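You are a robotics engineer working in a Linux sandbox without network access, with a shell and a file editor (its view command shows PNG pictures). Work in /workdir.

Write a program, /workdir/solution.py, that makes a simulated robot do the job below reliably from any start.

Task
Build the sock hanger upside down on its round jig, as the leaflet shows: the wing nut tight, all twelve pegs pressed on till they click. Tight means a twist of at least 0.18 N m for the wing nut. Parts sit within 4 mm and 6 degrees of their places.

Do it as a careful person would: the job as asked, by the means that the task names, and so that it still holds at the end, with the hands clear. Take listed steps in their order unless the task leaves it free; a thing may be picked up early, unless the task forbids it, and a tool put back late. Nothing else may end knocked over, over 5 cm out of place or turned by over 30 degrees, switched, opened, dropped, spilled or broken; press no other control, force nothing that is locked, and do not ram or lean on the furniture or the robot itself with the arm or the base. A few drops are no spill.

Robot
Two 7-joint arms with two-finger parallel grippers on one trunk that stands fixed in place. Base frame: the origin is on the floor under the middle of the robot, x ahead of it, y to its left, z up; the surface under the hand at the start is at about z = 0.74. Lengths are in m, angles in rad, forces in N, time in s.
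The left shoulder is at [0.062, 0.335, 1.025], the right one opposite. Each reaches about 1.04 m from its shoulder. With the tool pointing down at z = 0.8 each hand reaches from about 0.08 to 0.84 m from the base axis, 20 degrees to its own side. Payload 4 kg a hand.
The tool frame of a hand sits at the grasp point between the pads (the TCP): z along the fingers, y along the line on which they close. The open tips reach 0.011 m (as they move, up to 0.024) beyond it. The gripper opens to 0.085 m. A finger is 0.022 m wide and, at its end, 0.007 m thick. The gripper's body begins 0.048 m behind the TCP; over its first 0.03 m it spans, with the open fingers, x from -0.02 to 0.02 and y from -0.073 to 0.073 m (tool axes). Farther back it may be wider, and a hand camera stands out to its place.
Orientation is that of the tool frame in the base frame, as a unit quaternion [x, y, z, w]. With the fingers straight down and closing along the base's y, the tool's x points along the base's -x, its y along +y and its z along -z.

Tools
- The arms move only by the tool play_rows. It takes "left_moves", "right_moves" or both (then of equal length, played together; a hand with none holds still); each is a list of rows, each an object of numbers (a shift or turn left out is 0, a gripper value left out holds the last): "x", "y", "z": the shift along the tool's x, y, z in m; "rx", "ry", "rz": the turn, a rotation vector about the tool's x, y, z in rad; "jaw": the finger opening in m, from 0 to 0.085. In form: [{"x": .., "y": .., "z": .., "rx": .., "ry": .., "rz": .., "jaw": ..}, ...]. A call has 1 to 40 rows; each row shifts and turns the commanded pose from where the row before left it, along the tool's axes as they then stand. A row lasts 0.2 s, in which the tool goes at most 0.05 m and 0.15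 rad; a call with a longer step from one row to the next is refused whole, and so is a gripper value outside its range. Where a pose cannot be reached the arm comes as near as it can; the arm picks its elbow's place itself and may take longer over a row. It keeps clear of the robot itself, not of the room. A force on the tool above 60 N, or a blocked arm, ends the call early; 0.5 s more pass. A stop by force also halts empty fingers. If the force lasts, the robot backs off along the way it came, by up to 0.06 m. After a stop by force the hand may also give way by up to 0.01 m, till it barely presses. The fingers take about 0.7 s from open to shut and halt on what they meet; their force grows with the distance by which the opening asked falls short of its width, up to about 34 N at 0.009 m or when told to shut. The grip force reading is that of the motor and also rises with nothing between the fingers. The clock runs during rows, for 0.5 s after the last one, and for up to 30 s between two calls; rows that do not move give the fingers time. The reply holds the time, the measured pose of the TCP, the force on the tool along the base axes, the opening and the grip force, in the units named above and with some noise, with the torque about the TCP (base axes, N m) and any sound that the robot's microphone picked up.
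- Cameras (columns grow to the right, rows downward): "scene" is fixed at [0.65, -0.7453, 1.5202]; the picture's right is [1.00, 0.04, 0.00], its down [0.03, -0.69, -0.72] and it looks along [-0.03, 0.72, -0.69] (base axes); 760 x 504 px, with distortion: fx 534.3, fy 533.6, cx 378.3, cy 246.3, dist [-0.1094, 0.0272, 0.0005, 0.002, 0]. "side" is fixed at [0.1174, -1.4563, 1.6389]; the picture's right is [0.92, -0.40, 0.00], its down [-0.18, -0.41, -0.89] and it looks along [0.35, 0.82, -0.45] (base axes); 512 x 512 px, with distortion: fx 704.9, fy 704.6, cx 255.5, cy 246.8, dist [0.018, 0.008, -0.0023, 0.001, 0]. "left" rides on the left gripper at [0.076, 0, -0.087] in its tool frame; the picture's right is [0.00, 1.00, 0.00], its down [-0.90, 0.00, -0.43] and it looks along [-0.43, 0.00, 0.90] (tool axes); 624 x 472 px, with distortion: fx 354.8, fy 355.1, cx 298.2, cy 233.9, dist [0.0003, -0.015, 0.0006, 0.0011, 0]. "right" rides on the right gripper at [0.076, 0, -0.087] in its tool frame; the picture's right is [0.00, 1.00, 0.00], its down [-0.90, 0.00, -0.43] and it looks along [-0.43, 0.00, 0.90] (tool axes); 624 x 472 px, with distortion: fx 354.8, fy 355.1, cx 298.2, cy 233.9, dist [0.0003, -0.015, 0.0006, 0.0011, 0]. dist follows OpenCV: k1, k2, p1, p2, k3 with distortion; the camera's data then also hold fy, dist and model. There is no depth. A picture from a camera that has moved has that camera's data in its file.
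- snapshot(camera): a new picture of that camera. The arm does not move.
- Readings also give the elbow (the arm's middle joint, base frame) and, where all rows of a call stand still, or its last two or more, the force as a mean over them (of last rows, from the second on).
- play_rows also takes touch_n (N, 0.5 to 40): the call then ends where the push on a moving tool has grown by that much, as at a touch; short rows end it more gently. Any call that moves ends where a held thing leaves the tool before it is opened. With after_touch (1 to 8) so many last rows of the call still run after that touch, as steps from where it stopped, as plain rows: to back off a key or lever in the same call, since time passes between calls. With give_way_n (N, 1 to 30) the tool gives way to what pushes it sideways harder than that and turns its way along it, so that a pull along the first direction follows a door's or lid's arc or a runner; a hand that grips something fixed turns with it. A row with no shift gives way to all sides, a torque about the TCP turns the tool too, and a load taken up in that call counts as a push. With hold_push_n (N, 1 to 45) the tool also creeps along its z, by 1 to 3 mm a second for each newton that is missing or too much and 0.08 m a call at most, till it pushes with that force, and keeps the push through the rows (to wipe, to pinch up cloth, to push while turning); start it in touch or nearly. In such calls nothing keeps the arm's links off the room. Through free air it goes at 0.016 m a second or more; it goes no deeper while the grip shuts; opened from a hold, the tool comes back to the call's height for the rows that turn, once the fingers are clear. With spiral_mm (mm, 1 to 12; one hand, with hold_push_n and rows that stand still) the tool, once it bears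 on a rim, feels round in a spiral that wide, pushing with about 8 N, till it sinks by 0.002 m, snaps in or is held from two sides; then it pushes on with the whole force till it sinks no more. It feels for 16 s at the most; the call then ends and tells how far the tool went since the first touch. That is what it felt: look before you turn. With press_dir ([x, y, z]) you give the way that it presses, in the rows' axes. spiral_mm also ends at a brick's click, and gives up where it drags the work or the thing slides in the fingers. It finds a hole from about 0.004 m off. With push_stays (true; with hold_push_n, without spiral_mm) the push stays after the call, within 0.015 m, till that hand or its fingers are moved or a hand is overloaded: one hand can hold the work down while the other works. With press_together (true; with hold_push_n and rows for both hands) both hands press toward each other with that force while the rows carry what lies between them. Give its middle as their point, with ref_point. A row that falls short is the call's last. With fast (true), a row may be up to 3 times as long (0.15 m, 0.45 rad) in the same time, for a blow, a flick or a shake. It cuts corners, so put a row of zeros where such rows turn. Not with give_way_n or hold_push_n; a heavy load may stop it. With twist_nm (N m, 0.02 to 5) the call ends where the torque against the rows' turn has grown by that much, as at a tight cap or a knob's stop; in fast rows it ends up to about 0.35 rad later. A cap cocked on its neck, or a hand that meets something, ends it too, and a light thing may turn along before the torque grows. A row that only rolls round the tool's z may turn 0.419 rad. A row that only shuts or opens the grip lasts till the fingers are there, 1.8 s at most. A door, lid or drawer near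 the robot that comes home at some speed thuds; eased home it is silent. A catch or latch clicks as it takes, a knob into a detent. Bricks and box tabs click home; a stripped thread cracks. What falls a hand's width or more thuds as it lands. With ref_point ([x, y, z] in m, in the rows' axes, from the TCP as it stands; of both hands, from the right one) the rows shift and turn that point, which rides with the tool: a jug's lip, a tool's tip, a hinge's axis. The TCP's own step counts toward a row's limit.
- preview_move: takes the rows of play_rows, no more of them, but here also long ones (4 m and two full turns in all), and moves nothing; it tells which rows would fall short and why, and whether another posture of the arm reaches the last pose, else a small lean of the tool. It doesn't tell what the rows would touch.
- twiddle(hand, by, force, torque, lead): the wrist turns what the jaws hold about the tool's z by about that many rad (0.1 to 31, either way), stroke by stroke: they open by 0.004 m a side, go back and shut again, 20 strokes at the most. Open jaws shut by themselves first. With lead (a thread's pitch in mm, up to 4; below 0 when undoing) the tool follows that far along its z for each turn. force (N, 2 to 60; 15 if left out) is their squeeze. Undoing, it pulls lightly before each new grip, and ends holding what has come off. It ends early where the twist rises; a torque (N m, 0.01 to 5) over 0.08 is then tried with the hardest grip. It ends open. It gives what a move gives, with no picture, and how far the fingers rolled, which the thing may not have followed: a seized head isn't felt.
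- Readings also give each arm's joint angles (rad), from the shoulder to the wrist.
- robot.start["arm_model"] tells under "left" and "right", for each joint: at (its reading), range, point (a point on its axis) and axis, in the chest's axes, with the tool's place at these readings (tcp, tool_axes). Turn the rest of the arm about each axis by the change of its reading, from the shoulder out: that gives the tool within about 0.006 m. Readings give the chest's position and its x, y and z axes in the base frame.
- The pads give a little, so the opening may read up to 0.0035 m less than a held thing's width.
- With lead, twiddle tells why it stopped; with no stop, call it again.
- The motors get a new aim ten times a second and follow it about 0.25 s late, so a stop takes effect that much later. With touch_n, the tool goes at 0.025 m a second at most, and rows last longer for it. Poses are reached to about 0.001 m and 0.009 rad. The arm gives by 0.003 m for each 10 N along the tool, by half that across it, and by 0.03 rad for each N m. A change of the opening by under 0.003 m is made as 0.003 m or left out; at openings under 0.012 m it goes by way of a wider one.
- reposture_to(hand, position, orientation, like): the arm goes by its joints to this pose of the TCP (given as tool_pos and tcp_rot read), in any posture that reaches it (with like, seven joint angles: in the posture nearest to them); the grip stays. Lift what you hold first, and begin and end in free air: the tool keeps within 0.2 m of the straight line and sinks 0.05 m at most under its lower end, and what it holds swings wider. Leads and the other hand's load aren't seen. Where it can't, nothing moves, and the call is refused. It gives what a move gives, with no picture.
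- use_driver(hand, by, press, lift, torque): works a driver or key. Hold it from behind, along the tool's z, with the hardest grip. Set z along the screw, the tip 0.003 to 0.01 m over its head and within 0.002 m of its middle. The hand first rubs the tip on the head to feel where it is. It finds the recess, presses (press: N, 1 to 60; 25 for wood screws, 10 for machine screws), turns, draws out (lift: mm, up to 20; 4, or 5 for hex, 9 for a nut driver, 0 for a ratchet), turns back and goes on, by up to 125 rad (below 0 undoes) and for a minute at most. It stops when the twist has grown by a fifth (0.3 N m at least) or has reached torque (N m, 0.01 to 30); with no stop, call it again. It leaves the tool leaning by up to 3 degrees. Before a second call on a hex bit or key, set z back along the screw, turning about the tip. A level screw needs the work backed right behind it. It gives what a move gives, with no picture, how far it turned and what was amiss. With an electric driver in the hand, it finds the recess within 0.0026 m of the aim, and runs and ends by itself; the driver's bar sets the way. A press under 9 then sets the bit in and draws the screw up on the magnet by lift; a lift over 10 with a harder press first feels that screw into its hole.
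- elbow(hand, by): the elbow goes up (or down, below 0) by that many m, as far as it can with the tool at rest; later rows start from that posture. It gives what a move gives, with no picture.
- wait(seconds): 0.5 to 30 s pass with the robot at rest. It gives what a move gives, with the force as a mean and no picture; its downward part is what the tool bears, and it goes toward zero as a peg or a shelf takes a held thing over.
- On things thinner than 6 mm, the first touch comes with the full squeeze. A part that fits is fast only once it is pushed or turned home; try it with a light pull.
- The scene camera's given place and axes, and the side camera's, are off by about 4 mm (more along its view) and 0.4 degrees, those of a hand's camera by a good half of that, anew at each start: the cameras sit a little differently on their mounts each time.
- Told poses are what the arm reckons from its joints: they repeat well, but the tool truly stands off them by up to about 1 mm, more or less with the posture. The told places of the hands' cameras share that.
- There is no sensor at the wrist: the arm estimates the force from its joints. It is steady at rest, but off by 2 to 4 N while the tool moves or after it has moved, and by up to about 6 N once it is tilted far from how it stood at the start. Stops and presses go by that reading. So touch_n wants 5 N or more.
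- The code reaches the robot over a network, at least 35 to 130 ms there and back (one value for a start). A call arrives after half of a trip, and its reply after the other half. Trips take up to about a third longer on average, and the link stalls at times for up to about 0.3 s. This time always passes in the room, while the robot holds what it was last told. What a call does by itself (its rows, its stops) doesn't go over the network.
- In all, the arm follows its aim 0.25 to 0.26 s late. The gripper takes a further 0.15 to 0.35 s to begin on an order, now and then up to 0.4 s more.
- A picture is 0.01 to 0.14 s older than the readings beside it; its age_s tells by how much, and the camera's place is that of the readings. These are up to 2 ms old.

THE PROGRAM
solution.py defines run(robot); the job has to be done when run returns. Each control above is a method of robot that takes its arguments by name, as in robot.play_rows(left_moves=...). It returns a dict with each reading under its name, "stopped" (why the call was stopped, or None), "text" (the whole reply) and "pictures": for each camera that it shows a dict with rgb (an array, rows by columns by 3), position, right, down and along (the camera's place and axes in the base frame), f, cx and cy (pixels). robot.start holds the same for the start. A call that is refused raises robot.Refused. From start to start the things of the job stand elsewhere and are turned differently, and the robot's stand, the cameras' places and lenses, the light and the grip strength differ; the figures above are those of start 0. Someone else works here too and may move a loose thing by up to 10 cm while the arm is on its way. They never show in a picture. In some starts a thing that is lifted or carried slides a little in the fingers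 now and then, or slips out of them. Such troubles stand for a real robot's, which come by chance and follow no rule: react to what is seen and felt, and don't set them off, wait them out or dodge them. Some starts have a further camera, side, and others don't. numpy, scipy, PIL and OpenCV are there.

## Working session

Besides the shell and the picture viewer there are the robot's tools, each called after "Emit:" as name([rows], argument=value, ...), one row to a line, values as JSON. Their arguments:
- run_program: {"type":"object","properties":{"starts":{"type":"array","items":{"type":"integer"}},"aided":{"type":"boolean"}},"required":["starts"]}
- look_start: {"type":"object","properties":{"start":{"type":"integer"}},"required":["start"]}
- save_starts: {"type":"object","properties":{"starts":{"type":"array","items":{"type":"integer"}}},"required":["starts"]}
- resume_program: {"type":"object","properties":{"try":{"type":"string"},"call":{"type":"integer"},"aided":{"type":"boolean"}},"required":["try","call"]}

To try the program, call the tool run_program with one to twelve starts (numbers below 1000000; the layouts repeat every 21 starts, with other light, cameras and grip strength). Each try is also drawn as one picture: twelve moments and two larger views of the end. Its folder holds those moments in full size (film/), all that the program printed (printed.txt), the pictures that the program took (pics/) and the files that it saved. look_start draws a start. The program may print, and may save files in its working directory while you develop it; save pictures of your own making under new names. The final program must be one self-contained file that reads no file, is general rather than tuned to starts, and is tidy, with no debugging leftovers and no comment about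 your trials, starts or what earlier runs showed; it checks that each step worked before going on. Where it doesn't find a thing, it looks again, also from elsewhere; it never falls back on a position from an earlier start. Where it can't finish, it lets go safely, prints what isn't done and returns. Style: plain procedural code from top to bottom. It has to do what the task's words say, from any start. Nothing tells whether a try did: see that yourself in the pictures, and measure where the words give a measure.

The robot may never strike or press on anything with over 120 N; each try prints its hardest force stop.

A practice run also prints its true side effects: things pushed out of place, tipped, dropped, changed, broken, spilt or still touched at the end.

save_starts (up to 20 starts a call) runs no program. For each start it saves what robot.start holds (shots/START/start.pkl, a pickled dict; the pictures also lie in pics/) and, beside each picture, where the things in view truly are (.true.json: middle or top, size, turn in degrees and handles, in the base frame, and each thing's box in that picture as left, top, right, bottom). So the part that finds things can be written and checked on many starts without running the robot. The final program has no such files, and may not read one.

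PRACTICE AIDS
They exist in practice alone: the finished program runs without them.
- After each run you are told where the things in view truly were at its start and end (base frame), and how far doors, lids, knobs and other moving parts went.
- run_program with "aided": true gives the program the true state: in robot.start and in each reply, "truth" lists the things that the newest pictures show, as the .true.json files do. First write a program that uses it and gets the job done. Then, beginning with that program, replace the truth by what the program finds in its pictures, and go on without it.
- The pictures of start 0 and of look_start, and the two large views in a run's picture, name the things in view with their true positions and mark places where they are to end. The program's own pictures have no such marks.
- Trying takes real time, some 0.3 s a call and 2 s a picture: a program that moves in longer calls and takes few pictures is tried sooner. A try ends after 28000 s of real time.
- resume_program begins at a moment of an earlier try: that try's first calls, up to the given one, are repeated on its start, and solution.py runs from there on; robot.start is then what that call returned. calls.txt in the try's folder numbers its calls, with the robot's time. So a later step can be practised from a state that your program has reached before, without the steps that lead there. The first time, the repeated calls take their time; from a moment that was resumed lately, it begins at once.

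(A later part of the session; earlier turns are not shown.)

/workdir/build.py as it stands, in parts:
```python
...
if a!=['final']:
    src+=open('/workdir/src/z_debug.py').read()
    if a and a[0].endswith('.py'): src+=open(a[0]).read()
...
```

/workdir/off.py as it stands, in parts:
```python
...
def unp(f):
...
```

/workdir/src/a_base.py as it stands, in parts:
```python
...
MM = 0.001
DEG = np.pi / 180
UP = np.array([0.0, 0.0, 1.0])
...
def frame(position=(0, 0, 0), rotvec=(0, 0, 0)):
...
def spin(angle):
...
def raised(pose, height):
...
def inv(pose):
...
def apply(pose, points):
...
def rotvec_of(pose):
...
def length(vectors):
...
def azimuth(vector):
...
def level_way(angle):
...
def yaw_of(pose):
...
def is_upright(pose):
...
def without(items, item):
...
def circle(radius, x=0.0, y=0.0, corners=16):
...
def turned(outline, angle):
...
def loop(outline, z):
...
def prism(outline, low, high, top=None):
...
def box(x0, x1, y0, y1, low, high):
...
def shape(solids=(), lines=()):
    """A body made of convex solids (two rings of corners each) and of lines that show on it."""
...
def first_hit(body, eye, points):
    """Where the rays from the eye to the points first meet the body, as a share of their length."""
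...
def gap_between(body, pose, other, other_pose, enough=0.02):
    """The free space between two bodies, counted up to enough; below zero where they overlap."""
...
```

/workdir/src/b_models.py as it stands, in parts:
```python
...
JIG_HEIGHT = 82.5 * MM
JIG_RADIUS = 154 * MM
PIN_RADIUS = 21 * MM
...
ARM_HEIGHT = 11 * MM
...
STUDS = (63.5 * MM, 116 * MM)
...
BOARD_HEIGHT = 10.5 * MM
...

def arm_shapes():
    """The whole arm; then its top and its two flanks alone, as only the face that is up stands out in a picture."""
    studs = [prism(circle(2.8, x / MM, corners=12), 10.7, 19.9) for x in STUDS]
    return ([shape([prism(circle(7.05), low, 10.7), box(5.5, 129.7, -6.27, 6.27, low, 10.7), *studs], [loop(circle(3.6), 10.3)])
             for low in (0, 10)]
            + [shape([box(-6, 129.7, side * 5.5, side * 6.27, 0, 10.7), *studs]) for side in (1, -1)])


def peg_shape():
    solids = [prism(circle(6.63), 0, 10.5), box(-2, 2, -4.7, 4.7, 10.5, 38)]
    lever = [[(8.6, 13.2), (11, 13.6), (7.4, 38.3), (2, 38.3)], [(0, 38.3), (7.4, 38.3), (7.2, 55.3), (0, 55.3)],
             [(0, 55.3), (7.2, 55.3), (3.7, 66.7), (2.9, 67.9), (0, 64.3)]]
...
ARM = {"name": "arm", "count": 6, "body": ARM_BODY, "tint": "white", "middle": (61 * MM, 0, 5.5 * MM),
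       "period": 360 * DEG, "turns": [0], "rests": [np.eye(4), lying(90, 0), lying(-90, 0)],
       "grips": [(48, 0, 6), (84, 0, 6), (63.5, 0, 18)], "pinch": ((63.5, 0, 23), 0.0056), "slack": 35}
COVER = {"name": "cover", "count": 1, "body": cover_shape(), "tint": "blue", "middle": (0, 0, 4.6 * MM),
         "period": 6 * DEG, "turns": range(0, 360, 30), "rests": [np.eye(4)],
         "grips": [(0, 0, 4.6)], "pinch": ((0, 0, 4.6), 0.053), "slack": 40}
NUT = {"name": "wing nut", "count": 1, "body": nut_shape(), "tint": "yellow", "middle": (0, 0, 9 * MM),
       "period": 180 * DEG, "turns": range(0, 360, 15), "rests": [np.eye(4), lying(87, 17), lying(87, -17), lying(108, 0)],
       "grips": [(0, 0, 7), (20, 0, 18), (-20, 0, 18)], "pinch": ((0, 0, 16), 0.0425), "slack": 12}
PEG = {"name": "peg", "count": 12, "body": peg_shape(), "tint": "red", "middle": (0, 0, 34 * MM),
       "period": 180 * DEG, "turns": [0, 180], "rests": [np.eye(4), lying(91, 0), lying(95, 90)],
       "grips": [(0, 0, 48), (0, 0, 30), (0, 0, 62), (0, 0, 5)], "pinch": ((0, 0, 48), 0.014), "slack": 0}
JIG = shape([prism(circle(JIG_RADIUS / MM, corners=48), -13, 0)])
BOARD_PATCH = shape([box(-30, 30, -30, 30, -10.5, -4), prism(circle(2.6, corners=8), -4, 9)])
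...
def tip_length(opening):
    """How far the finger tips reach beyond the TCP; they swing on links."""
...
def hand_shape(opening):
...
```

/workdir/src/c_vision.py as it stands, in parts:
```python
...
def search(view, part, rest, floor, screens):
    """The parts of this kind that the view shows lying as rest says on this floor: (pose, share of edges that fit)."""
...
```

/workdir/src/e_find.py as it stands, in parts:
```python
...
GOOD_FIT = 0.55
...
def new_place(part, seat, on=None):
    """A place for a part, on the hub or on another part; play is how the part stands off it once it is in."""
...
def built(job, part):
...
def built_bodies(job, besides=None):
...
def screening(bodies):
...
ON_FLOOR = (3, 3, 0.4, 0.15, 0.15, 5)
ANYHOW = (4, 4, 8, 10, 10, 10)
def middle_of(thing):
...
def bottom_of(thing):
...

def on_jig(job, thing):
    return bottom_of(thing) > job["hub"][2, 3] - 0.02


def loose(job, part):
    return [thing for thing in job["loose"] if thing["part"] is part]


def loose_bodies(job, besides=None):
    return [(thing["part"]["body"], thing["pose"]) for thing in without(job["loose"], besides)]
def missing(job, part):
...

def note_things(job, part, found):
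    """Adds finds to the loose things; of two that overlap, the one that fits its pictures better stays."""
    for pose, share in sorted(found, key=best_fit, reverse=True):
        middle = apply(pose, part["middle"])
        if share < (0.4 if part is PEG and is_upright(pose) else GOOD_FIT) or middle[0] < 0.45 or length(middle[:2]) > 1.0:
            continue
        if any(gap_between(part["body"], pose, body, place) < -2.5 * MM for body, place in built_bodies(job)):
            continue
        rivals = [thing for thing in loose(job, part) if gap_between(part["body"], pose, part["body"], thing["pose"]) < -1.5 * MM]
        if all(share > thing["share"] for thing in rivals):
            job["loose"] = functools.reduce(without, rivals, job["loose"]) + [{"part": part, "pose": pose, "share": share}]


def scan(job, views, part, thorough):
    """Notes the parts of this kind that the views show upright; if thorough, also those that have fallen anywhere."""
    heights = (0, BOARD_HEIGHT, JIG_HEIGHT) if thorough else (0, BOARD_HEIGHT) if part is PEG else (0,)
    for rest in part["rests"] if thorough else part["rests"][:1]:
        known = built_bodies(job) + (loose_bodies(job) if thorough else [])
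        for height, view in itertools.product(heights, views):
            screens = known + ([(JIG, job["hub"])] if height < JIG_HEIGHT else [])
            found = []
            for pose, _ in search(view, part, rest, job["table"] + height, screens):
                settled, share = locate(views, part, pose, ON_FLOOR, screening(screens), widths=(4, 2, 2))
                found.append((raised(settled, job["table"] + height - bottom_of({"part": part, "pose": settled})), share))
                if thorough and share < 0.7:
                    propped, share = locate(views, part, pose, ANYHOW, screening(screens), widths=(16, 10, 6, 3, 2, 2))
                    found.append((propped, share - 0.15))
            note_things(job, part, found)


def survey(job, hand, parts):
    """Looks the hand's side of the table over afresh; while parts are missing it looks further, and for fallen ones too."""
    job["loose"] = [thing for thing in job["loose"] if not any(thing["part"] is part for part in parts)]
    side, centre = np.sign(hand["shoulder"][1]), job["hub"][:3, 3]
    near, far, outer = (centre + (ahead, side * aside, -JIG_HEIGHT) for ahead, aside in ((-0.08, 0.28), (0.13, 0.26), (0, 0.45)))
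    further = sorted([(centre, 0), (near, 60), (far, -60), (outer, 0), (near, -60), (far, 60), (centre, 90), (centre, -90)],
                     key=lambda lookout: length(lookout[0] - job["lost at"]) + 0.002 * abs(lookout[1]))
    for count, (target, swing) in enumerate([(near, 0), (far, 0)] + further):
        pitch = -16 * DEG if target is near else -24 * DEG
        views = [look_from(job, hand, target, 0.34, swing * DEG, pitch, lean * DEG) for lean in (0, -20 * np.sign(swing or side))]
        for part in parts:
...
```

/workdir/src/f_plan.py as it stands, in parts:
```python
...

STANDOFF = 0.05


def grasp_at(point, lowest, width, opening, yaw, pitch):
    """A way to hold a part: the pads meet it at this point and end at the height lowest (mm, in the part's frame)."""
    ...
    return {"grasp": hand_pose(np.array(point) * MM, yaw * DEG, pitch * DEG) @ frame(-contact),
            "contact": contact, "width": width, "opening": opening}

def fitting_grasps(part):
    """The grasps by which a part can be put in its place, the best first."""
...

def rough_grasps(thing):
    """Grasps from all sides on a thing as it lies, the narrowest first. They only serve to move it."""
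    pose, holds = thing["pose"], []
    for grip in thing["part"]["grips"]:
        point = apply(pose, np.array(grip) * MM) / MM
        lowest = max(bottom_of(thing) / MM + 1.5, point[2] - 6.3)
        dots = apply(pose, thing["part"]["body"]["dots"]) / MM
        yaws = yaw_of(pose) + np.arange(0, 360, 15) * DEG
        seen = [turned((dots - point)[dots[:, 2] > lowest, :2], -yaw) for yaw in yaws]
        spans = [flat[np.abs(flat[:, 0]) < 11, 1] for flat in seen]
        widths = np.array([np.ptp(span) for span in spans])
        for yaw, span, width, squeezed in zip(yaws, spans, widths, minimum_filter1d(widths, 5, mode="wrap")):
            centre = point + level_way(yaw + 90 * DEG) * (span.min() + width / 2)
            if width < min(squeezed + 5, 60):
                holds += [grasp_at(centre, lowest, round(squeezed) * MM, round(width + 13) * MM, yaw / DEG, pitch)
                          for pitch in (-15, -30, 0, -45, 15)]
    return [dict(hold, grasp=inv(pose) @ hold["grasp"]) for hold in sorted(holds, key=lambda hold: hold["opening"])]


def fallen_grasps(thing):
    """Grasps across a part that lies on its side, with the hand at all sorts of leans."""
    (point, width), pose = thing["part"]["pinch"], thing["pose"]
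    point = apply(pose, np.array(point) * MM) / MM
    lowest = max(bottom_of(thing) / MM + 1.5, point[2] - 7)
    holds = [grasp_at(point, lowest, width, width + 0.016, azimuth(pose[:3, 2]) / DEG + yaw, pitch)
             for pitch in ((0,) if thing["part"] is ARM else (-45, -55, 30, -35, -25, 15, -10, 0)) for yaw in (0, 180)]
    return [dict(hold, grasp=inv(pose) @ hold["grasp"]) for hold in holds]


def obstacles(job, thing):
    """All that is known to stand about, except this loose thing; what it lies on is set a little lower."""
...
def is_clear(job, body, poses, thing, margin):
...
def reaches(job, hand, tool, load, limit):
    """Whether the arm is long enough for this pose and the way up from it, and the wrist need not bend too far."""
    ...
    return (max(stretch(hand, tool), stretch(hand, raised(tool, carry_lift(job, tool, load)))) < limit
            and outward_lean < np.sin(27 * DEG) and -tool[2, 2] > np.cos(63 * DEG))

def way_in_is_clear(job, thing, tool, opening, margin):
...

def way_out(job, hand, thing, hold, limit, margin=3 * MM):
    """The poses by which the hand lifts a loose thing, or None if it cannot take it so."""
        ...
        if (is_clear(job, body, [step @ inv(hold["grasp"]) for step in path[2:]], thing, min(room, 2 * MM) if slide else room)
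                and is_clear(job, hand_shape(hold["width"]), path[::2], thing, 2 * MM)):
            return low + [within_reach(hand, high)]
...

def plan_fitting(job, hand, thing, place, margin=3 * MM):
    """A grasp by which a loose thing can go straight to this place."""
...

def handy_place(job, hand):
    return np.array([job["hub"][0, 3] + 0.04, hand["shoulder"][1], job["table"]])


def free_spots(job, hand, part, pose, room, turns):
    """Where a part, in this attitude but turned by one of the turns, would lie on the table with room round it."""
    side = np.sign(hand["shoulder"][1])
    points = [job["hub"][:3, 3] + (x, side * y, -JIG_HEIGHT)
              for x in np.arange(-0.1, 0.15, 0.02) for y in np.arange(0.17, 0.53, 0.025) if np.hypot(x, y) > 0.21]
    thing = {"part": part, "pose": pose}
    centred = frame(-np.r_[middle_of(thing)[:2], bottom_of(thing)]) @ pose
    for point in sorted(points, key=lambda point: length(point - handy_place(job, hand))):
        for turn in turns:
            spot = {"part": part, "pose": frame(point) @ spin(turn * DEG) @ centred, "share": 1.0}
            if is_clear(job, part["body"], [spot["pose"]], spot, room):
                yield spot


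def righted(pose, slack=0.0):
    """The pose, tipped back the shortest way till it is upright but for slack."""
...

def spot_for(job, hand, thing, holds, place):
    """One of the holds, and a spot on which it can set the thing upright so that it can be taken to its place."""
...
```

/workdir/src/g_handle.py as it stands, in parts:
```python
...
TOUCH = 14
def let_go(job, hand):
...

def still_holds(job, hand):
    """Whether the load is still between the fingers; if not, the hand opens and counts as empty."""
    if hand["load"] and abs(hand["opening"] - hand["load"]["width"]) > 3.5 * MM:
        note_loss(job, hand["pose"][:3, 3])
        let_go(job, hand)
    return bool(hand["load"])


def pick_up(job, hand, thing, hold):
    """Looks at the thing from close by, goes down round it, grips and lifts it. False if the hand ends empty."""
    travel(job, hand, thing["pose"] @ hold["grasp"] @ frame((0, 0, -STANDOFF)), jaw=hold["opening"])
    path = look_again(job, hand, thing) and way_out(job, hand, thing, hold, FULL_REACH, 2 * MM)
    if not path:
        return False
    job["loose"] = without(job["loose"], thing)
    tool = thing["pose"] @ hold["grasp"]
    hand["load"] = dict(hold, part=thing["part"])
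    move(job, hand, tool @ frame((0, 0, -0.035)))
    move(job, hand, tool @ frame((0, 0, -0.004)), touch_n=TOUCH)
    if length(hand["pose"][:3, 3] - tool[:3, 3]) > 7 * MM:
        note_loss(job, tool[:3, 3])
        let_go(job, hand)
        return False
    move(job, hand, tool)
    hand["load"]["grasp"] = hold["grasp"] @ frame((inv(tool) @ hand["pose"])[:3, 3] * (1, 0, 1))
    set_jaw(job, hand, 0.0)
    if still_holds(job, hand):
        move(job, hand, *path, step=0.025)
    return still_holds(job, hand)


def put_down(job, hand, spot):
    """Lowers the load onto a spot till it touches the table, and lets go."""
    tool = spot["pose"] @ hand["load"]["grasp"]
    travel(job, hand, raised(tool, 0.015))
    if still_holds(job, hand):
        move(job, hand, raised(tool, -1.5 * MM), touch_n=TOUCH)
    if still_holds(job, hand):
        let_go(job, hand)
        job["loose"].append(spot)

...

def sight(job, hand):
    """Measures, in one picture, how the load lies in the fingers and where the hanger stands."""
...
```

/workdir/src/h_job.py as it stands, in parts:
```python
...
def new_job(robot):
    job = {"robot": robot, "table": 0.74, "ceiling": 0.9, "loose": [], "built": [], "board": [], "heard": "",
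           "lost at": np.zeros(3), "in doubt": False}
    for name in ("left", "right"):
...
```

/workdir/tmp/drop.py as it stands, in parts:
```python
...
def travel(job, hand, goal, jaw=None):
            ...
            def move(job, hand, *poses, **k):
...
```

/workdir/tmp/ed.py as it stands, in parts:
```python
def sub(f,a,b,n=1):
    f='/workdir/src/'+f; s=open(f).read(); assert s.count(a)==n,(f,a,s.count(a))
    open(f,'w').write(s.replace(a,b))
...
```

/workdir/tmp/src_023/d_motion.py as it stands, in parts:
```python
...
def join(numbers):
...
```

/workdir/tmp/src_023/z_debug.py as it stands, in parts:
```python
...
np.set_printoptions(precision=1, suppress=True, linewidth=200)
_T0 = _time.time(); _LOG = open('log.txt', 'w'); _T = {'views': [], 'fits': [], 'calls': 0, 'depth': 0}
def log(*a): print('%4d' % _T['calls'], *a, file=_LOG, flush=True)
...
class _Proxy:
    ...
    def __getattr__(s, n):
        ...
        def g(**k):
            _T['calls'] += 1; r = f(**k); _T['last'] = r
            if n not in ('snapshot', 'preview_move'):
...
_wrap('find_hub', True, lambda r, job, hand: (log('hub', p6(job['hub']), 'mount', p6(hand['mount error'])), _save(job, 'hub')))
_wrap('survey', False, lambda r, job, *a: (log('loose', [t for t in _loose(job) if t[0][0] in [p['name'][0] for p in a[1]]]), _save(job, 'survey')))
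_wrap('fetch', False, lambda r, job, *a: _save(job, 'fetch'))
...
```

```bash
cd /workdir && python - <<'E'
exec(open('/workdir/tmp/ed.py').read())
repl('b_models.py','def arm_shapes','def peg_shape','''def arm_shapes():
    """The whole arm; then its top and its two flanks alone, as only the face that is up stands out in a picture."""
    def studs(radius):
        return [prism(circle(radius, x / MM, corners=12), 10.7, 19.9) for x in STUDS]

    return ([shape([prism(circle(7.05), low, 10.7), box(5.5, 129.7, -6.27, 6.27, low, 10.7), *studs(2.8)], [loop(circle(3.6), 10.3)])
             for low in (0, 10)]
            + [shape([box(-4.5, 129.7, side * 5.5, side * 6.27, 0.2, 10.7), *studs(2.3)]) for side in (1, -1)])


''')
repl('e_find.py','def on_jig','def loose(','''def on_jig(job, thing):
    return bottom_of(thing) > job["hub"][2, 3] - 0.02 and off_centre(job, middle_of(thing)) < JIG_RADIUS + 0.01


def off_centre(job, point):
    return length(point[:2] - job["hub"][:2, 3])


''')
repl('e_find.py','def note_things',None,'''def note_things(job, part, found):
    """Adds finds to the loose things; of two that overlap, the one that fits its pictures better stays."""
    for pose, share in sorted(found, key=best_fit, reverse=True):
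        find = {"part": part, "pose": pose, "share": share}
        middle, height = middle_of(find), bottom_of(find) - job["table"] - JIG_HEIGHT * on_jig(job, find)
        if (share < (0.4 if part is PEG and is_upright(pose) else GOOD_FIT)
                or not -5 * MM < height < 0.025 or middle[0] < 0.45 or length(middle[:2]) > 1.05
                or any(gap_between(part["body"], pose, body, place) < -2.5 * MM for body, place in built_bodies(job))):
            continue
        rivals = [thing for thing in loose(job, part) if gap_between(part["body"], pose, part["body"], thing["pose"]) < -1.5 * MM]
        if all(share > thing["share"] for thing in rivals):
            job["loose"] = functools.reduce(without, rivals, job["loose"]) + [find]


def scan(job, views, part, thorough):
    """Notes the parts of this kind that the views show upright; if thorough, any new ones, however and wherever they lie."""
    heights = (0, BOARD_HEIGHT) if part is PEG else (0,)
    known = built_bodies(job) + (loose_bodies(job) if thorough else [])
    for rest, height in itertools.product(part["rests"], (0, BOARD_HEIGHT, JIG_HEIGHT)) if thorough else (
            (np.eye(4), height) for height in heights):
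        screens = known + ([(JIG, job["hub"])] if height < JIG_HEIGHT else [])
        for view in views:
            found = []
            for pose, _ in search(view, part, rest, job["table"] + height, screens):
                settled, share = locate(views, part, pose, ON_FLOOR, screening(screens), widths=(4, 2, 2))
                found.append((raised(settled, job["table"] + height - bottom_of({"part": part, "pose": settled})), share))
                if thorough and share < 0.75:
                    propped, share = locate(views, part, pose, ANYHOW, screening(screens), widths=(16, 10, 6, 3, 2, 2))
                    found.append((propped, share - 0.1))
            note_things(job, part, found)


def beside_jig(job, hand, ahead, aside):
    """A point of the table on the hand's own side of the jig."""
    return job["hub"][:3, 3] + (ahead, np.sign(hand["shoulder"][1]) * aside, -JIG_HEIGHT)


def hunt(job, hand, part):
    """Looks for the parts of this kind that are missing, first where one was lost, then all round on the hand's side."""
    def look_round(target, swing, further):
        target = np.r_[target[:2], job["table"] + JIG_HEIGHT * (off_centre(job, target) < JIG_RADIUS and target[2] > job["table"] + 0.05)]
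        views = [look_from(job, hand, target, job["ceiling"] - target[2] + 0.14 + further, swing * DEG, pitch * DEG, lean * DEG)
                 for pitch, lean in ((-22, 25), (-5, 0), (-22, -25))]
        scan(job, views, part, True)

    centre, lost_at = job["hub"][:3, 3], job["lost at"]
    near, far, outer = (beside_jig(job, hand, *place) for place in ((-0.08, 0.26), (0.13, 0.24), (0, 0.45)))
    lookouts = [(target, swing, 0.05) for target in (centre, near, far) for swing in (0, 60, -60)] + [(outer, 0, 0.05)]
    if lost_at is not None:
        lookouts.sort(key=lambda lookout: length(lookout[0] - lost_at) + 0.003 * abs(lookout[1]))
        lookouts[:0] = [(lost_at, (0, 40, -40)[len(job["tried"]) % 3], 0)] * bool(lost_at[1] * np.sign(hand["shoulder"][1]) > -JIG_RADIUS)
    job["lost at"] = None
    for target, swing, further in lookouts:
        if missing(job, part) <= 0:
            break
        known = job["loose"]
        look_round(target, swing, further)
        for thing in functools.reduce(without, known, job["loose"]):
            if length((middle_of(thing) - target)[:2]) > 0.05:
                job["loose"] = without(job["loose"], thing)
                look_round(middle_of(thing), swing, 0)


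def survey(job, hand, parts):
    """Finds the parts of these kinds that are laid out on the hand's side of the jig, and the board under the pegs."""
    for ahead, aside, pitch in ((-0.08, 0.28, -16), (0.13, 0.26, -24)):
        views = [look_from(job, hand, beside_jig(job, hand, ahead, aside), 0.34, 0, pitch * DEG, lean * DEG)
                 for lean in (0, -20 * np.sign(hand["shoulder"][1]))]
        for part in parts:
            scan(job, views, part, False)
    for part in parts:
        hunt(job, hand, part)
    job["board"] = [(BOARD_PATCH, frame(thing["pose"][:3, 3])) for thing in loose(job, PEG) if bottom_of(thing) > job["table"] + 5 * MM]


def note_loss(job, position, thing=None):
    job["lost at"], job["loose"] = position, without(job["loose"], thing)


def look_again(job, hand, thing):
    """Refines a loose thing's pose from where the hand stands. False if it is not there."""
    others = screening(built_bodies(job) + ([] if on_jig(job, thing) else [(JIG, job["hub"])]))
    others += [(other["part"]["body"], other["pose"], other["part"] is thing["part"]) for other in without(job["loose"], thing)]
    pose, share = locate([look(job, hand)], thing["part"], thing["pose"], ON_FLOOR, others)
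    if share < 0.33:
        note_loss(job, middle_of(thing), thing)
        return False
    thing["pose"] = raised(pose, thing["pose"][2, 3] - pose[2, 3])
    return True
''')
sub('f_plan.py','"contact": contact, "width": width, "opening": opening}','"contact": contact, "width": width, "opening": opening, "give": 3.5 * MM}')
repl('f_plan.py','def rough_grasps','def obstacles','''def rough_grasps(thing):
    """Grasps from all sides on a thing as it lies, roomy and deep ones first. They only serve to move it."""
    pose, dots = thing["pose"], apply(thing["pose"], thing["part"]["body"]["dots"]) / MM
    yaws = yaw_of(pose) + np.arange(0, 360, 15) * DEG
    for (depth, room), grip in itertools.product(((6.3, 13), (6.3, 7), (1, 9)), thing["part"]["grips"]):
        point = apply(pose, np.array(grip) * MM) / MM
        lowest = max(bottom_of(thing) / MM + 1.5, point[2] - depth)
        seen = [turned((dots - point)[dots[:, 2] > lowest, :2], -yaw) for yaw in yaws]
        spans = [np.r_[0, flat[np.abs(flat[:, 0]) < 11, 1]] for flat in seen]
        widths = np.array([np.ptp(span) for span in spans])
        squeezed = minimum_filter1d(widths, 5, mode="wrap")
        for k, pitch in itertools.product(np.argsort(widths), (-15, -30, 0, -45, 15)):
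            if 3 < widths[k] < min(squeezed[k] + 5, 72):
                centre = point + level_way(yaws[k] + 90 * DEG) * (spans[k].min() + widths[k] / 2)
                hold = grasp_at(centre, lowest, round(squeezed[k]) * MM, round(widths[k] + room) * MM, yaws[k] / DEG, pitch)
                yield dict(hold, grasp=inv(pose) @ hold["grasp"], give=6 * MM)


def fallen_grasps(thing):
    """Grasps across a part that lies on its side, with the hand at all sorts of leans."""
    (point, width), pose = thing["part"]["pinch"], thing["pose"]
    point = apply(pose, np.array(point) * MM) / MM
    lowest = max(bottom_of(thing) / MM + 1.5, point[2] - 7)
    for pitch, yaw in itertools.product((0,) if thing["part"] is ARM else (-45, -55, -35, -25, -10, 0, 15), (0, 180)):
        hold = grasp_at(point, lowest, width, width + 0.016, azimuth(pose[:3, 2]) / DEG + yaw, pitch)
        yield dict(hold, grasp=inv(pose) @ hold["grasp"], give=6 * MM)


''')
sub('f_plan.py','def way_out(job, hand, thing, hold, limit, margin=3 * MM):','def way_out(job, hand, thing, hold, limit, margin):')
sub('f_plan.py','path[::2], thing, 2 * MM)):','path[::2], thing, min(margin, 2 * MM))):')
sub('f_plan.py','def plan_fitting(job, hand, thing, place, margin=3 * MM):','def plan_fitting(job, hand, thing, place, margin):')
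repl('f_plan.py','def handy_place','def righted','''def handy_place(job, hand):
    return beside_jig(job, hand, 0.04, abs(hand["shoulder"][1]))


def free_spots(job, hand, part, pose, room, turns):
    """Where a part, in this attitude but turned by one of the turns, would lie on the table with room round it."""
    points = [beside_jig(job, hand, x, y)
              for x in np.arange(-0.1, 0.15, 0.02) for y in np.arange(0.17, 0.53, 0.025) if np.hypot(x, y) > 0.21]
    thing = {"part": part, "pose": pose}
    centred = frame(-np.r_[middle_of(thing)[:2], bottom_of(thing)]) @ pose
    for point in sorted(points, key=lambda point: length(point - handy_place(job, hand))):
        for turn in turns:
            spot = {"part": part, "pose": frame(point) @ spin(turn * DEG) @ centred, "share": 1.0}
            if is_clear(job, part["body"], [spot["pose"]], spot, room):
                yield spot


''')
repl('f_plan.py','def spot_for',None,'''def was_tried(job, tool):
    return any(length(tool[:3, 3] - other[:3, 3]) < 6 * MM and length(rotvec_of(inv(tool) @ other)) < 20 * DEG for other in job["tried"])


def usable(job, hand, thing, holds, margin):
    """The first few of the holds by which the hand can lift the thing and which have not failed on it before."""
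    holds = (hold for hold in holds if not was_tried(job, thing["pose"] @ hold["grasp"]))
    return list(itertools.islice((hold for hold in holds if way_out(job, hand, thing, hold, EASY_REACH, margin)), 12))


def spot_for(job, hand, thing, holds, pose, suits):
    """One of the holds, and a spot that suits, on which the hand can set the thing down in the attitude of this pose."""
    job = dict(job, loose=without(job["loose"], thing))
    upward = [hold for hold in holds if -(pose @ hold["grasp"])[2, 2] > np.cos(STEEPEST_LEAN)]
    for spot in free_spots(job, hand, thing["part"], pose, 0.015, (0, 30, -30, 60, -60, 90, -90, 135, -135, 180)) if upward else ():
        fitting = [hold for hold in upward if reaches(job, hand, spot["pose"] @ hold["grasp"], None, EASY_REACH)]
        for hold in fitting if fitting and suits(job, spot) else ():
            if way_out(job, hand, spot, hold, EASY_REACH, 0.01):
                return hold, spot
    return None


def plan_shift(job, hand, thing, place, margin):
    """A grasp and a spot by which an awkward thing can be set upright where it is easy to take.

    A fallen one that cannot be stood up from where it lies is first laid down where it can.
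    """
    def easy_to_take(job, spot):
        return not is_upright(spot["pose"]) or plan_fitting(job, hand, spot, place, 0.01)

    def stand_up(job, thing, margin=0.01):
        upright = righted(thing["pose"], thing["part"]["slack"] * DEG)
        holds = [hold for hold in fallen_grasps(thing) if -(upright @ hold["grasp"])[2, 2] > np.cos(STEEPEST_LEAN)]
        return spot_for(job, hand, thing, usable(job, hand, thing, holds, margin), upright, easy_to_take)

    if is_upright(thing["pose"]):
        holds = usable(job, hand, thing, itertools.chain(fitting_grasps(thing["part"]), rough_grasps(thing)), margin)
        return spot_for(job, hand, thing, holds, righted(thing["pose"]), easy_to_take)
    return stand_up(job, thing, margin) or spot_for(
        job, hand, thing, usable(job, hand, thing, itertools.chain(fallen_grasps(thing), rough_grasps(thing)), margin),
        thing["pose"], stand_up)


def plan_drag(job, hand, thing):
    """A pose in which the shut fingertips press on a low thing, and the shift that draws it into the open."""
    def room_after(pull, heights):
        return min(gap_between(body, raised(frame(pull) @ pose, height), other, place, 0.06)
                   for height in heights for other, place in obstacles(job, thing)[int(on_jig(job, thing)):])

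    body, pose, middle = thing["part"]["body"], thing["pose"], middle_of(thing)
    if middle[2] > bottom_of(thing) + 0.02:
        return None
    above = middle + 0.014 * level_way(azimuth(middle - job["hub"][:3, 3])) * (thing["part"] is COVER) + 0.1 * UP
    point = above - UP * min(first_hit(body, apply(inv(pose), above), apply(inv(pose), [above - UP]))[0], 0.1)
    least = min(room_after(0 * UP, [0]) - MM, 2 * MM)
    pulls = [reach * level_way(way * DEG) for reach in (0.06, 0.03) for way in range(0, 360, 20)]
    pulls = [pull for pull in pulls if all(room_after(pull * k, [0]) > least for k in (0.25, 0.5, 0.75, 1)) and (
        off_centre(job, middle + pull) < JIG_RADIUS - 0.03 if on_jig(job, thing)
        else off_centre(job, middle + pull) > min(off_centre(job, middle) + 0.015, 0.25) and (middle + pull)[0] > 0.53)]
    pulls.sort(key=lambda pull: 0.5 * length(middle + pull - handy_place(job, hand)) * (not on_jig(job, thing)) - room_after(pull, [0, 0.075]))
    for lean, way, yaw in itertools.product((10, 20, 28, 36, 45, 53, 60), range(0, 360, 20), range(0, 360, 30)) if pulls else ():
        tool = join(np.r_[0, 0, 0, lean * DEG * level_way(way * DEG)[:2], yaw * DEG])
        tips = apply(tool, [(x, y, tip_length(0)) for x in (-0.011, 0.011) for y in (-0.007, 0.007)])
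        tool[:3, 3] = point - tips[tips[:, 2] < tips[:, 2].min() + MM].mean(0)
        if (reaches(job, hand, tool, None, EASY_REACH) and not was_tried(job, tool)
                and way_in_is_clear(job, thing, raised(tool, 3 * MM), 0.0, 3 * MM)):
            for pull in pulls[:8]:
                path = [frame(pull * k) @ raised(tool, 3 * MM) for k in (1, 0.7, 0.35)]
                if (reaches(job, hand, path[0], None, EASY_REACH) and is_clear(job, hand_shape(0.0), path, thing, 3 * MM)
                        and way_in_is_clear(job, thing, path[0], 0.0, 3 * MM)):
                    return tool, pull
    return None
''')
sub('f_plan.py','STANDOFF = 0.05\n','STANDOFF = 0.05\nSTEEPEST_LEAN = 63 * DEG\n')
sub('f_plan.py','-tool[2, 2] > np.cos(63 * DEG))','-tool[2, 2] > np.cos(STEEPEST_LEAN))')
repl('g_handle.py','def still_holds','def sight','''def still_holds(job, hand):
    """Whether the load is still between the fingers; if not, the hand opens and counts as empty."""
    load = hand["load"]
    if load and (abs(hand["opening"] - load["width"]) > load["give"] or hand["opening"] < 1.5 * MM):
        note_loss(job, hand["pose"][:3, 3])
        let_go(job, hand)
    return bool(hand["load"])


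def pick_up(job, hand, thing, hold, margin):
    """Looks at the thing from close by, goes down round it, grips and lifts it. False if the hand ends empty."""
    travel(job, hand, thing["pose"] @ hold["grasp"] @ frame((0, 0, -STANDOFF)), jaw=hold["opening"])
    path = look_again(job, hand, thing) and way_out(job, hand, thing, hold, FULL_REACH, margin - MM)
    tool = thing["pose"] @ hold["grasp"]
    if path:
        job["loose"] = without(job["loose"], thing)
        hand["load"] = dict(hold, part=thing["part"])
        move(job, hand, tool @ frame((0, 0, -0.035)))
        move(job, hand, tool @ frame((0, 0, -0.004)), touch_n=TOUCH)
        if length(hand["pose"][:3, 3] - tool[:3, 3]) > 7 * MM:
            note_loss(job, middle_of(thing))
            let_go(job, hand)
    if hand["load"]:
        move(job, hand, tool)
        hand["load"]["grasp"] = hold["grasp"] @ frame((inv(tool) @ hand["pose"])[:3, 3] * (1, 0, 1))
        set_jaw(job, hand, 0.0)
    if still_holds(job, hand):
        move(job, hand, *path, step=0.025)
    if not still_holds(job, hand):
        job["tried"].append(tool)
    return bool(hand["load"])


def put_down(job, hand, spot):
    """Lowers the load onto a spot till it touches the table, and lets go. Unless it is upright, it is looked for afresh."""
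    tool = spot["pose"] @ hand["load"]["grasp"]
    travel(job, hand, raised(tool, 0.015))
    if still_holds(job, hand):
        move(job, hand, raised(tool, -1.5 * MM), touch_n=TOUCH)
    if still_holds(job, hand):
        let_go(job, hand)
        job["loose"].append(spot)
        if spot["pose"][2, 2] < 0.999:
            note_loss(job, middle_of(spot), spot)


def give_back(job, hand):
    """Puts a load that cannot be fitted as it is held back on the table, so that it can be taken afresh."""
    load = hand["load"]
    spots = list(free_spots(job, hand, load["part"], righted(hand["pose"] @ inv(load["grasp"])), 0.02, range(0, 360, 45)))
    put_down(job, hand, next((spot for spot in spots if way_out(job, hand, spot, load, EASY_REACH, 0.01)), spots[0]))


def drag(job, hand, thing, tool, pull):
    """Presses the shut fingertips on a thing and draws it along."""
    expected = middle_of(thing)
    travel(job, hand, tool @ frame((0, 0, -STANDOFF)), jaw=0.0)
    if look_again(job, hand, thing) and length(middle_of(thing) - expected) < 5 * MM:
        move(job, hand, raised(tool, 6 * MM), touch_n=TOUCH)
        move(job, hand, raised(tool, -5 * MM), step=0.002, touch_n=6)
        pressing = raised(hand["pose"], -1.5 * MM)
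        move(job, hand, pressing, frame(pull) @ pressing, step=0.008)
        move(job, hand, hand["pose"] @ frame((0, 0, -STANDOFF)))
        note_loss(job, expected + pull, thing)
    job["tried"].append(tool)


def work_on(job, hand, things, places):
    """Picks one of the things up for one of the places, which it gives; failing that, makes one easier to take.

    Gives None if the hand ends empty, and False if there is nothing that it can do.
    """
    for margin in (3 * MM, MM):
        for thing, place in itertools.product(things, places):
            if hold := plan_fitting(job, hand, thing, place, margin):
                return place if pick_up(job, hand, thing, hold, margin) else None
        for thing in things:
            if plan := plan_shift(job, hand, thing, places[0], margin):
                return put_down(job, hand, plan[1]) if pick_up(job, hand, thing, plan[0], margin) else None
    for thing in things:
        if plan := plan_drag(job, hand, thing):
            return drag(job, hand, thing, *plan)
    return False


def fetch(job, hand, places):
    """Picks up a part for one of the places and gives that place; None if this hand cannot get one."""
    part, dead_ends = places[0]["part"], 0
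    for _ in range(12):
        if job["lost at"] is not None:
            hunt(job, hand, part)
        things = sorted(loose(job, part), key=lambda thing: off_centre(job, middle_of(thing)))
        outcome = work_on(job, hand, [thing for thing in things if on_jig(job, thing)], places)
        if outcome is False:
            outcome = work_on(job, hand, [thing for thing in things if not on_jig(job, thing)], places)
        if outcome:
            return outcome
        if outcome is False and dead_ends:
            break
        if outcome is False:
            dead_ends += 1
            note_loss(job, middle_of(things[0]) if things else job["hub"][:3, 3], things[0] if things else None)
    return None


''')
sub('h_job.py','"lost at": np.zeros(3), "in doubt": False}','"lost at": None, "tried": []}')
sub('z_debug.py',"_wrap('survey', False,","_wrap('hunt', False, lambda r, job, hand, part: (log('loose', [t for t in _loose(job) if t[0][0] == part['name'][0]]), _save(job, 'hunt')))\n_wrap('survey', False,")
sub('z_debug.py',"_T['calls'] += 1; r = f(**k)","assert _time.time() - _T0 < _LIMIT, 'dev limit'\n            _T['calls'] += 1; r = f(**k)")
sub('z_debug.py',"_T0 = _time.time();","_LIMIT = 2700; _T0 = _time.time();")
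E
cat > tmp/t27.py <<'E'
# planning Monte Carlo with perfect execution
exec(open('/workdir/off.py').read())
part={'p':PEG,'n':NUT,'a':ARM,'c':COVER}[sys.argv[1]]; N=int(sys.argv[2]); rng=np.random.default_rng(int(sys.argv[3]))
f={'p':'024_start8/job_0433','n':'023_start10/job_0193_fill','c':'023_start10/job_0175','a':'023_start10/job_0061'}[sys.argv[1]]
f=sorted(glob.glob(f'/workdir/runs/{f}*') or glob.glob('/workdir/runs/024_start8/job_04[23]*fetch*'))[-1]
base=unp(f); base['tried']=[]; hand=base['left' if part is ARM else 'right']; side=np.sign(hand['shoulder'][1])
base['board']=[(BOARD_PATCH,frame(p[:3,3])) for _,p in base['board']]
if part is not PEG or len(sys.argv)>4: base['loose']=[t for t in base['loose'] if t['part'] is not part or part is ARM]
place={'p':lambda:new_place(PEG,frame((STUDS[1],0,ARM_HEIGHT)),built(base,ARM)[0]),'n':lambda:new_place(NUT,frame((0,0,.0277))),'c':lambda:new_place(COVER,frame((0,0,.011))),'a':lambda:new_place(ARM,spin(240*DEG)@frame((PIN_RADIUS,0,0)))}[sys.argv[1]]()
res=[]
for k in range(N):
    while 1:
        job=dict(base,tried=[]); jig=rng.random()<0.35
        xy=np.array([rng.uniform(.53,.88),side*rng.uniform(-.05 if jig else .1,.15 if jig else .4)])
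        rest=part['rests'][rng.integers(part is PEG,len(part['rests']))]
        t={'part':part,'pose':spin(rng.uniform(0,6.3))@rest,'share':1}
        floor=job['table']+JIG_HEIGHT*jig
        if not jig and any(abs(xy-p[:2,3]).max()<.03 for _,p in job['board']): floor+=BOARD_HEIGHT
        t['pose']=frame(np.r_[xy-middle_of(t)[:2],floor-bottom_of(t)])@t['pose']; r=off_centre(job,middle_of(t))
        if (r<.14 if jig else .125<r<(.25 if k%2 else .4)) and is_clear(job,part['body'],[t['pose']],t,0): break
    job['loose']=job['loose']+[t]; first='%s r%.0f %s'%(p6(t['pose'])[[0,1,2,3,5]].round(),r*1e3,'jig' if jig else ''); steps=[]; t0=time.time()
    for _ in range(6):
        done=None
        for m in (3*MM,MM):
            if plan_fitting(job,hand,t,place,m): done='fit'; break
            if p:=plan_shift(job,hand,t,place,m):
                done='S' if is_upright(t['pose']) else 'U' if p[1]['pose'][2,2]>.7 else 'L'; done+='!'*(m<2*MM)
                t['pose']=p[1]['pose']
                if done[0]=='U': t['pose']=frame(t['pose'][:3,3]*(1,1,0)+job['table']*UP)@righted(frame(-t['pose'][:3,3])@t['pose'])
                break
        if not done and (p:=plan_drag(job,hand,t)): done='D'; t['pose']=frame(p[1])@t['pose']
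        steps.append(done or 'NONE')
        if done in ('fit',None): break
    res.append(' '.join(steps))
    if steps[-1]!='fit' or time.time()-t0>40: print(first,res[-1],'%.0fs'%(time.time()-t0),flush=True)
print(sorted({(res.count(a),a) for a in res},reverse=True))
E
(timeout 550 python tmp/t27.py p 30 0 last > tmp/o1.txt 2>&1 &) ; timeout 550 python tmp/t27.py n 40 0; cat tmp/o1.txt
```

```text
[ 624. -112.  741.  -66.    0.] r129  NONE 1s
[763.   5. 830. 143.  91.] r103 jig NONE 1s
[(16, 'L U fit'), (6, 'U fit'), (4, 'D L U fit'), (1, 'U! fit'), (1, 'NONE'), (1, 'L! U fit'), (1, 'D L! U fit')]
```

```bash
cd /workdir && ls && ls src tmp | head -100 && wc src/*.py && cat build.py
```

```text
build.py
dev.py
eng.py
ev.py
fit_hub.py
fit_parts.py
fit_tip.py
hs.py
kin.py
lg.py
lib0.py
lib1.py
mv.py
off.py
ov.py
pics
ps.py
runs
shots
sm.py
solution.py
src
start0
tmp
tools_view.py
src:
a_base.py
b_models.py
c_vision.py
d_motion.py
e_find.py
f_plan.py
g_handle.py
h_job.py
z_debug.py

tmp:
a.png
b.png
b1.py
b2.py
b3.py
b4.py
b5.py
c.png
cal6.pkl
d.png
drop.py
ed.py
env.py
exp6.py
hubp.pkl
job_0265_x.pkl
o1.txt
src_020
src_023
t1.py
t10.py
t11.py
t12.py
t13.py
t14.py
t15.py
t16.py
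t2.py
t20.py
t21.py
t22.py
t23.py
t24.py
t25.py
t26.py
t27.py
t3.py
t4.py
t5.py
t6.py
t7.py
t8.py
t9.py
  162   758  5950 src/a_base.py
  133  1077  6928 src/b_models.py
  225  1698 12957 src/c_vision.py
  140   689  5625 src/d_motion.py
  212  1300 10136 src/e_find.py
  209  1663 12245 src/f_plan.py
  158   926  7388 src/g_handle.py
  239  1341 10507 src/h_job.py
   86   752  5945 src/z_debug.py
 1564 10204 77681 total
"""build.py [final] | [job.pkl body.py]"""
import sys,glob,base64,re
src=''.join(open(f).read() for f in sorted(glob.glob('/workdir/src/[a-y]_*.py')))
a=sys.argv[1:]
if a!=['final']:
    src+=open('/workdir/src/z_debug.py').read()
    if a and a[0].endswith('.py'): src+=open(a[0]).read()
    elif a:
        f=glob.glob(a[0])[0]; n=int(re.search(r'job_(\d+)',f).group(1)); print('resume at call',n)
        body=''.join('    '+l for l in open(a[1]))
        src+=f"\ndef _body(robot):\n    job=_resume(robot,{base64.b64encode(open(f,'rb').read())!r},{n}); left,right=job['left'],job['right']\n{body}\n"
open('/workdir/solution.py','w').write(src)
compile(src,'solution.py','exec')
```

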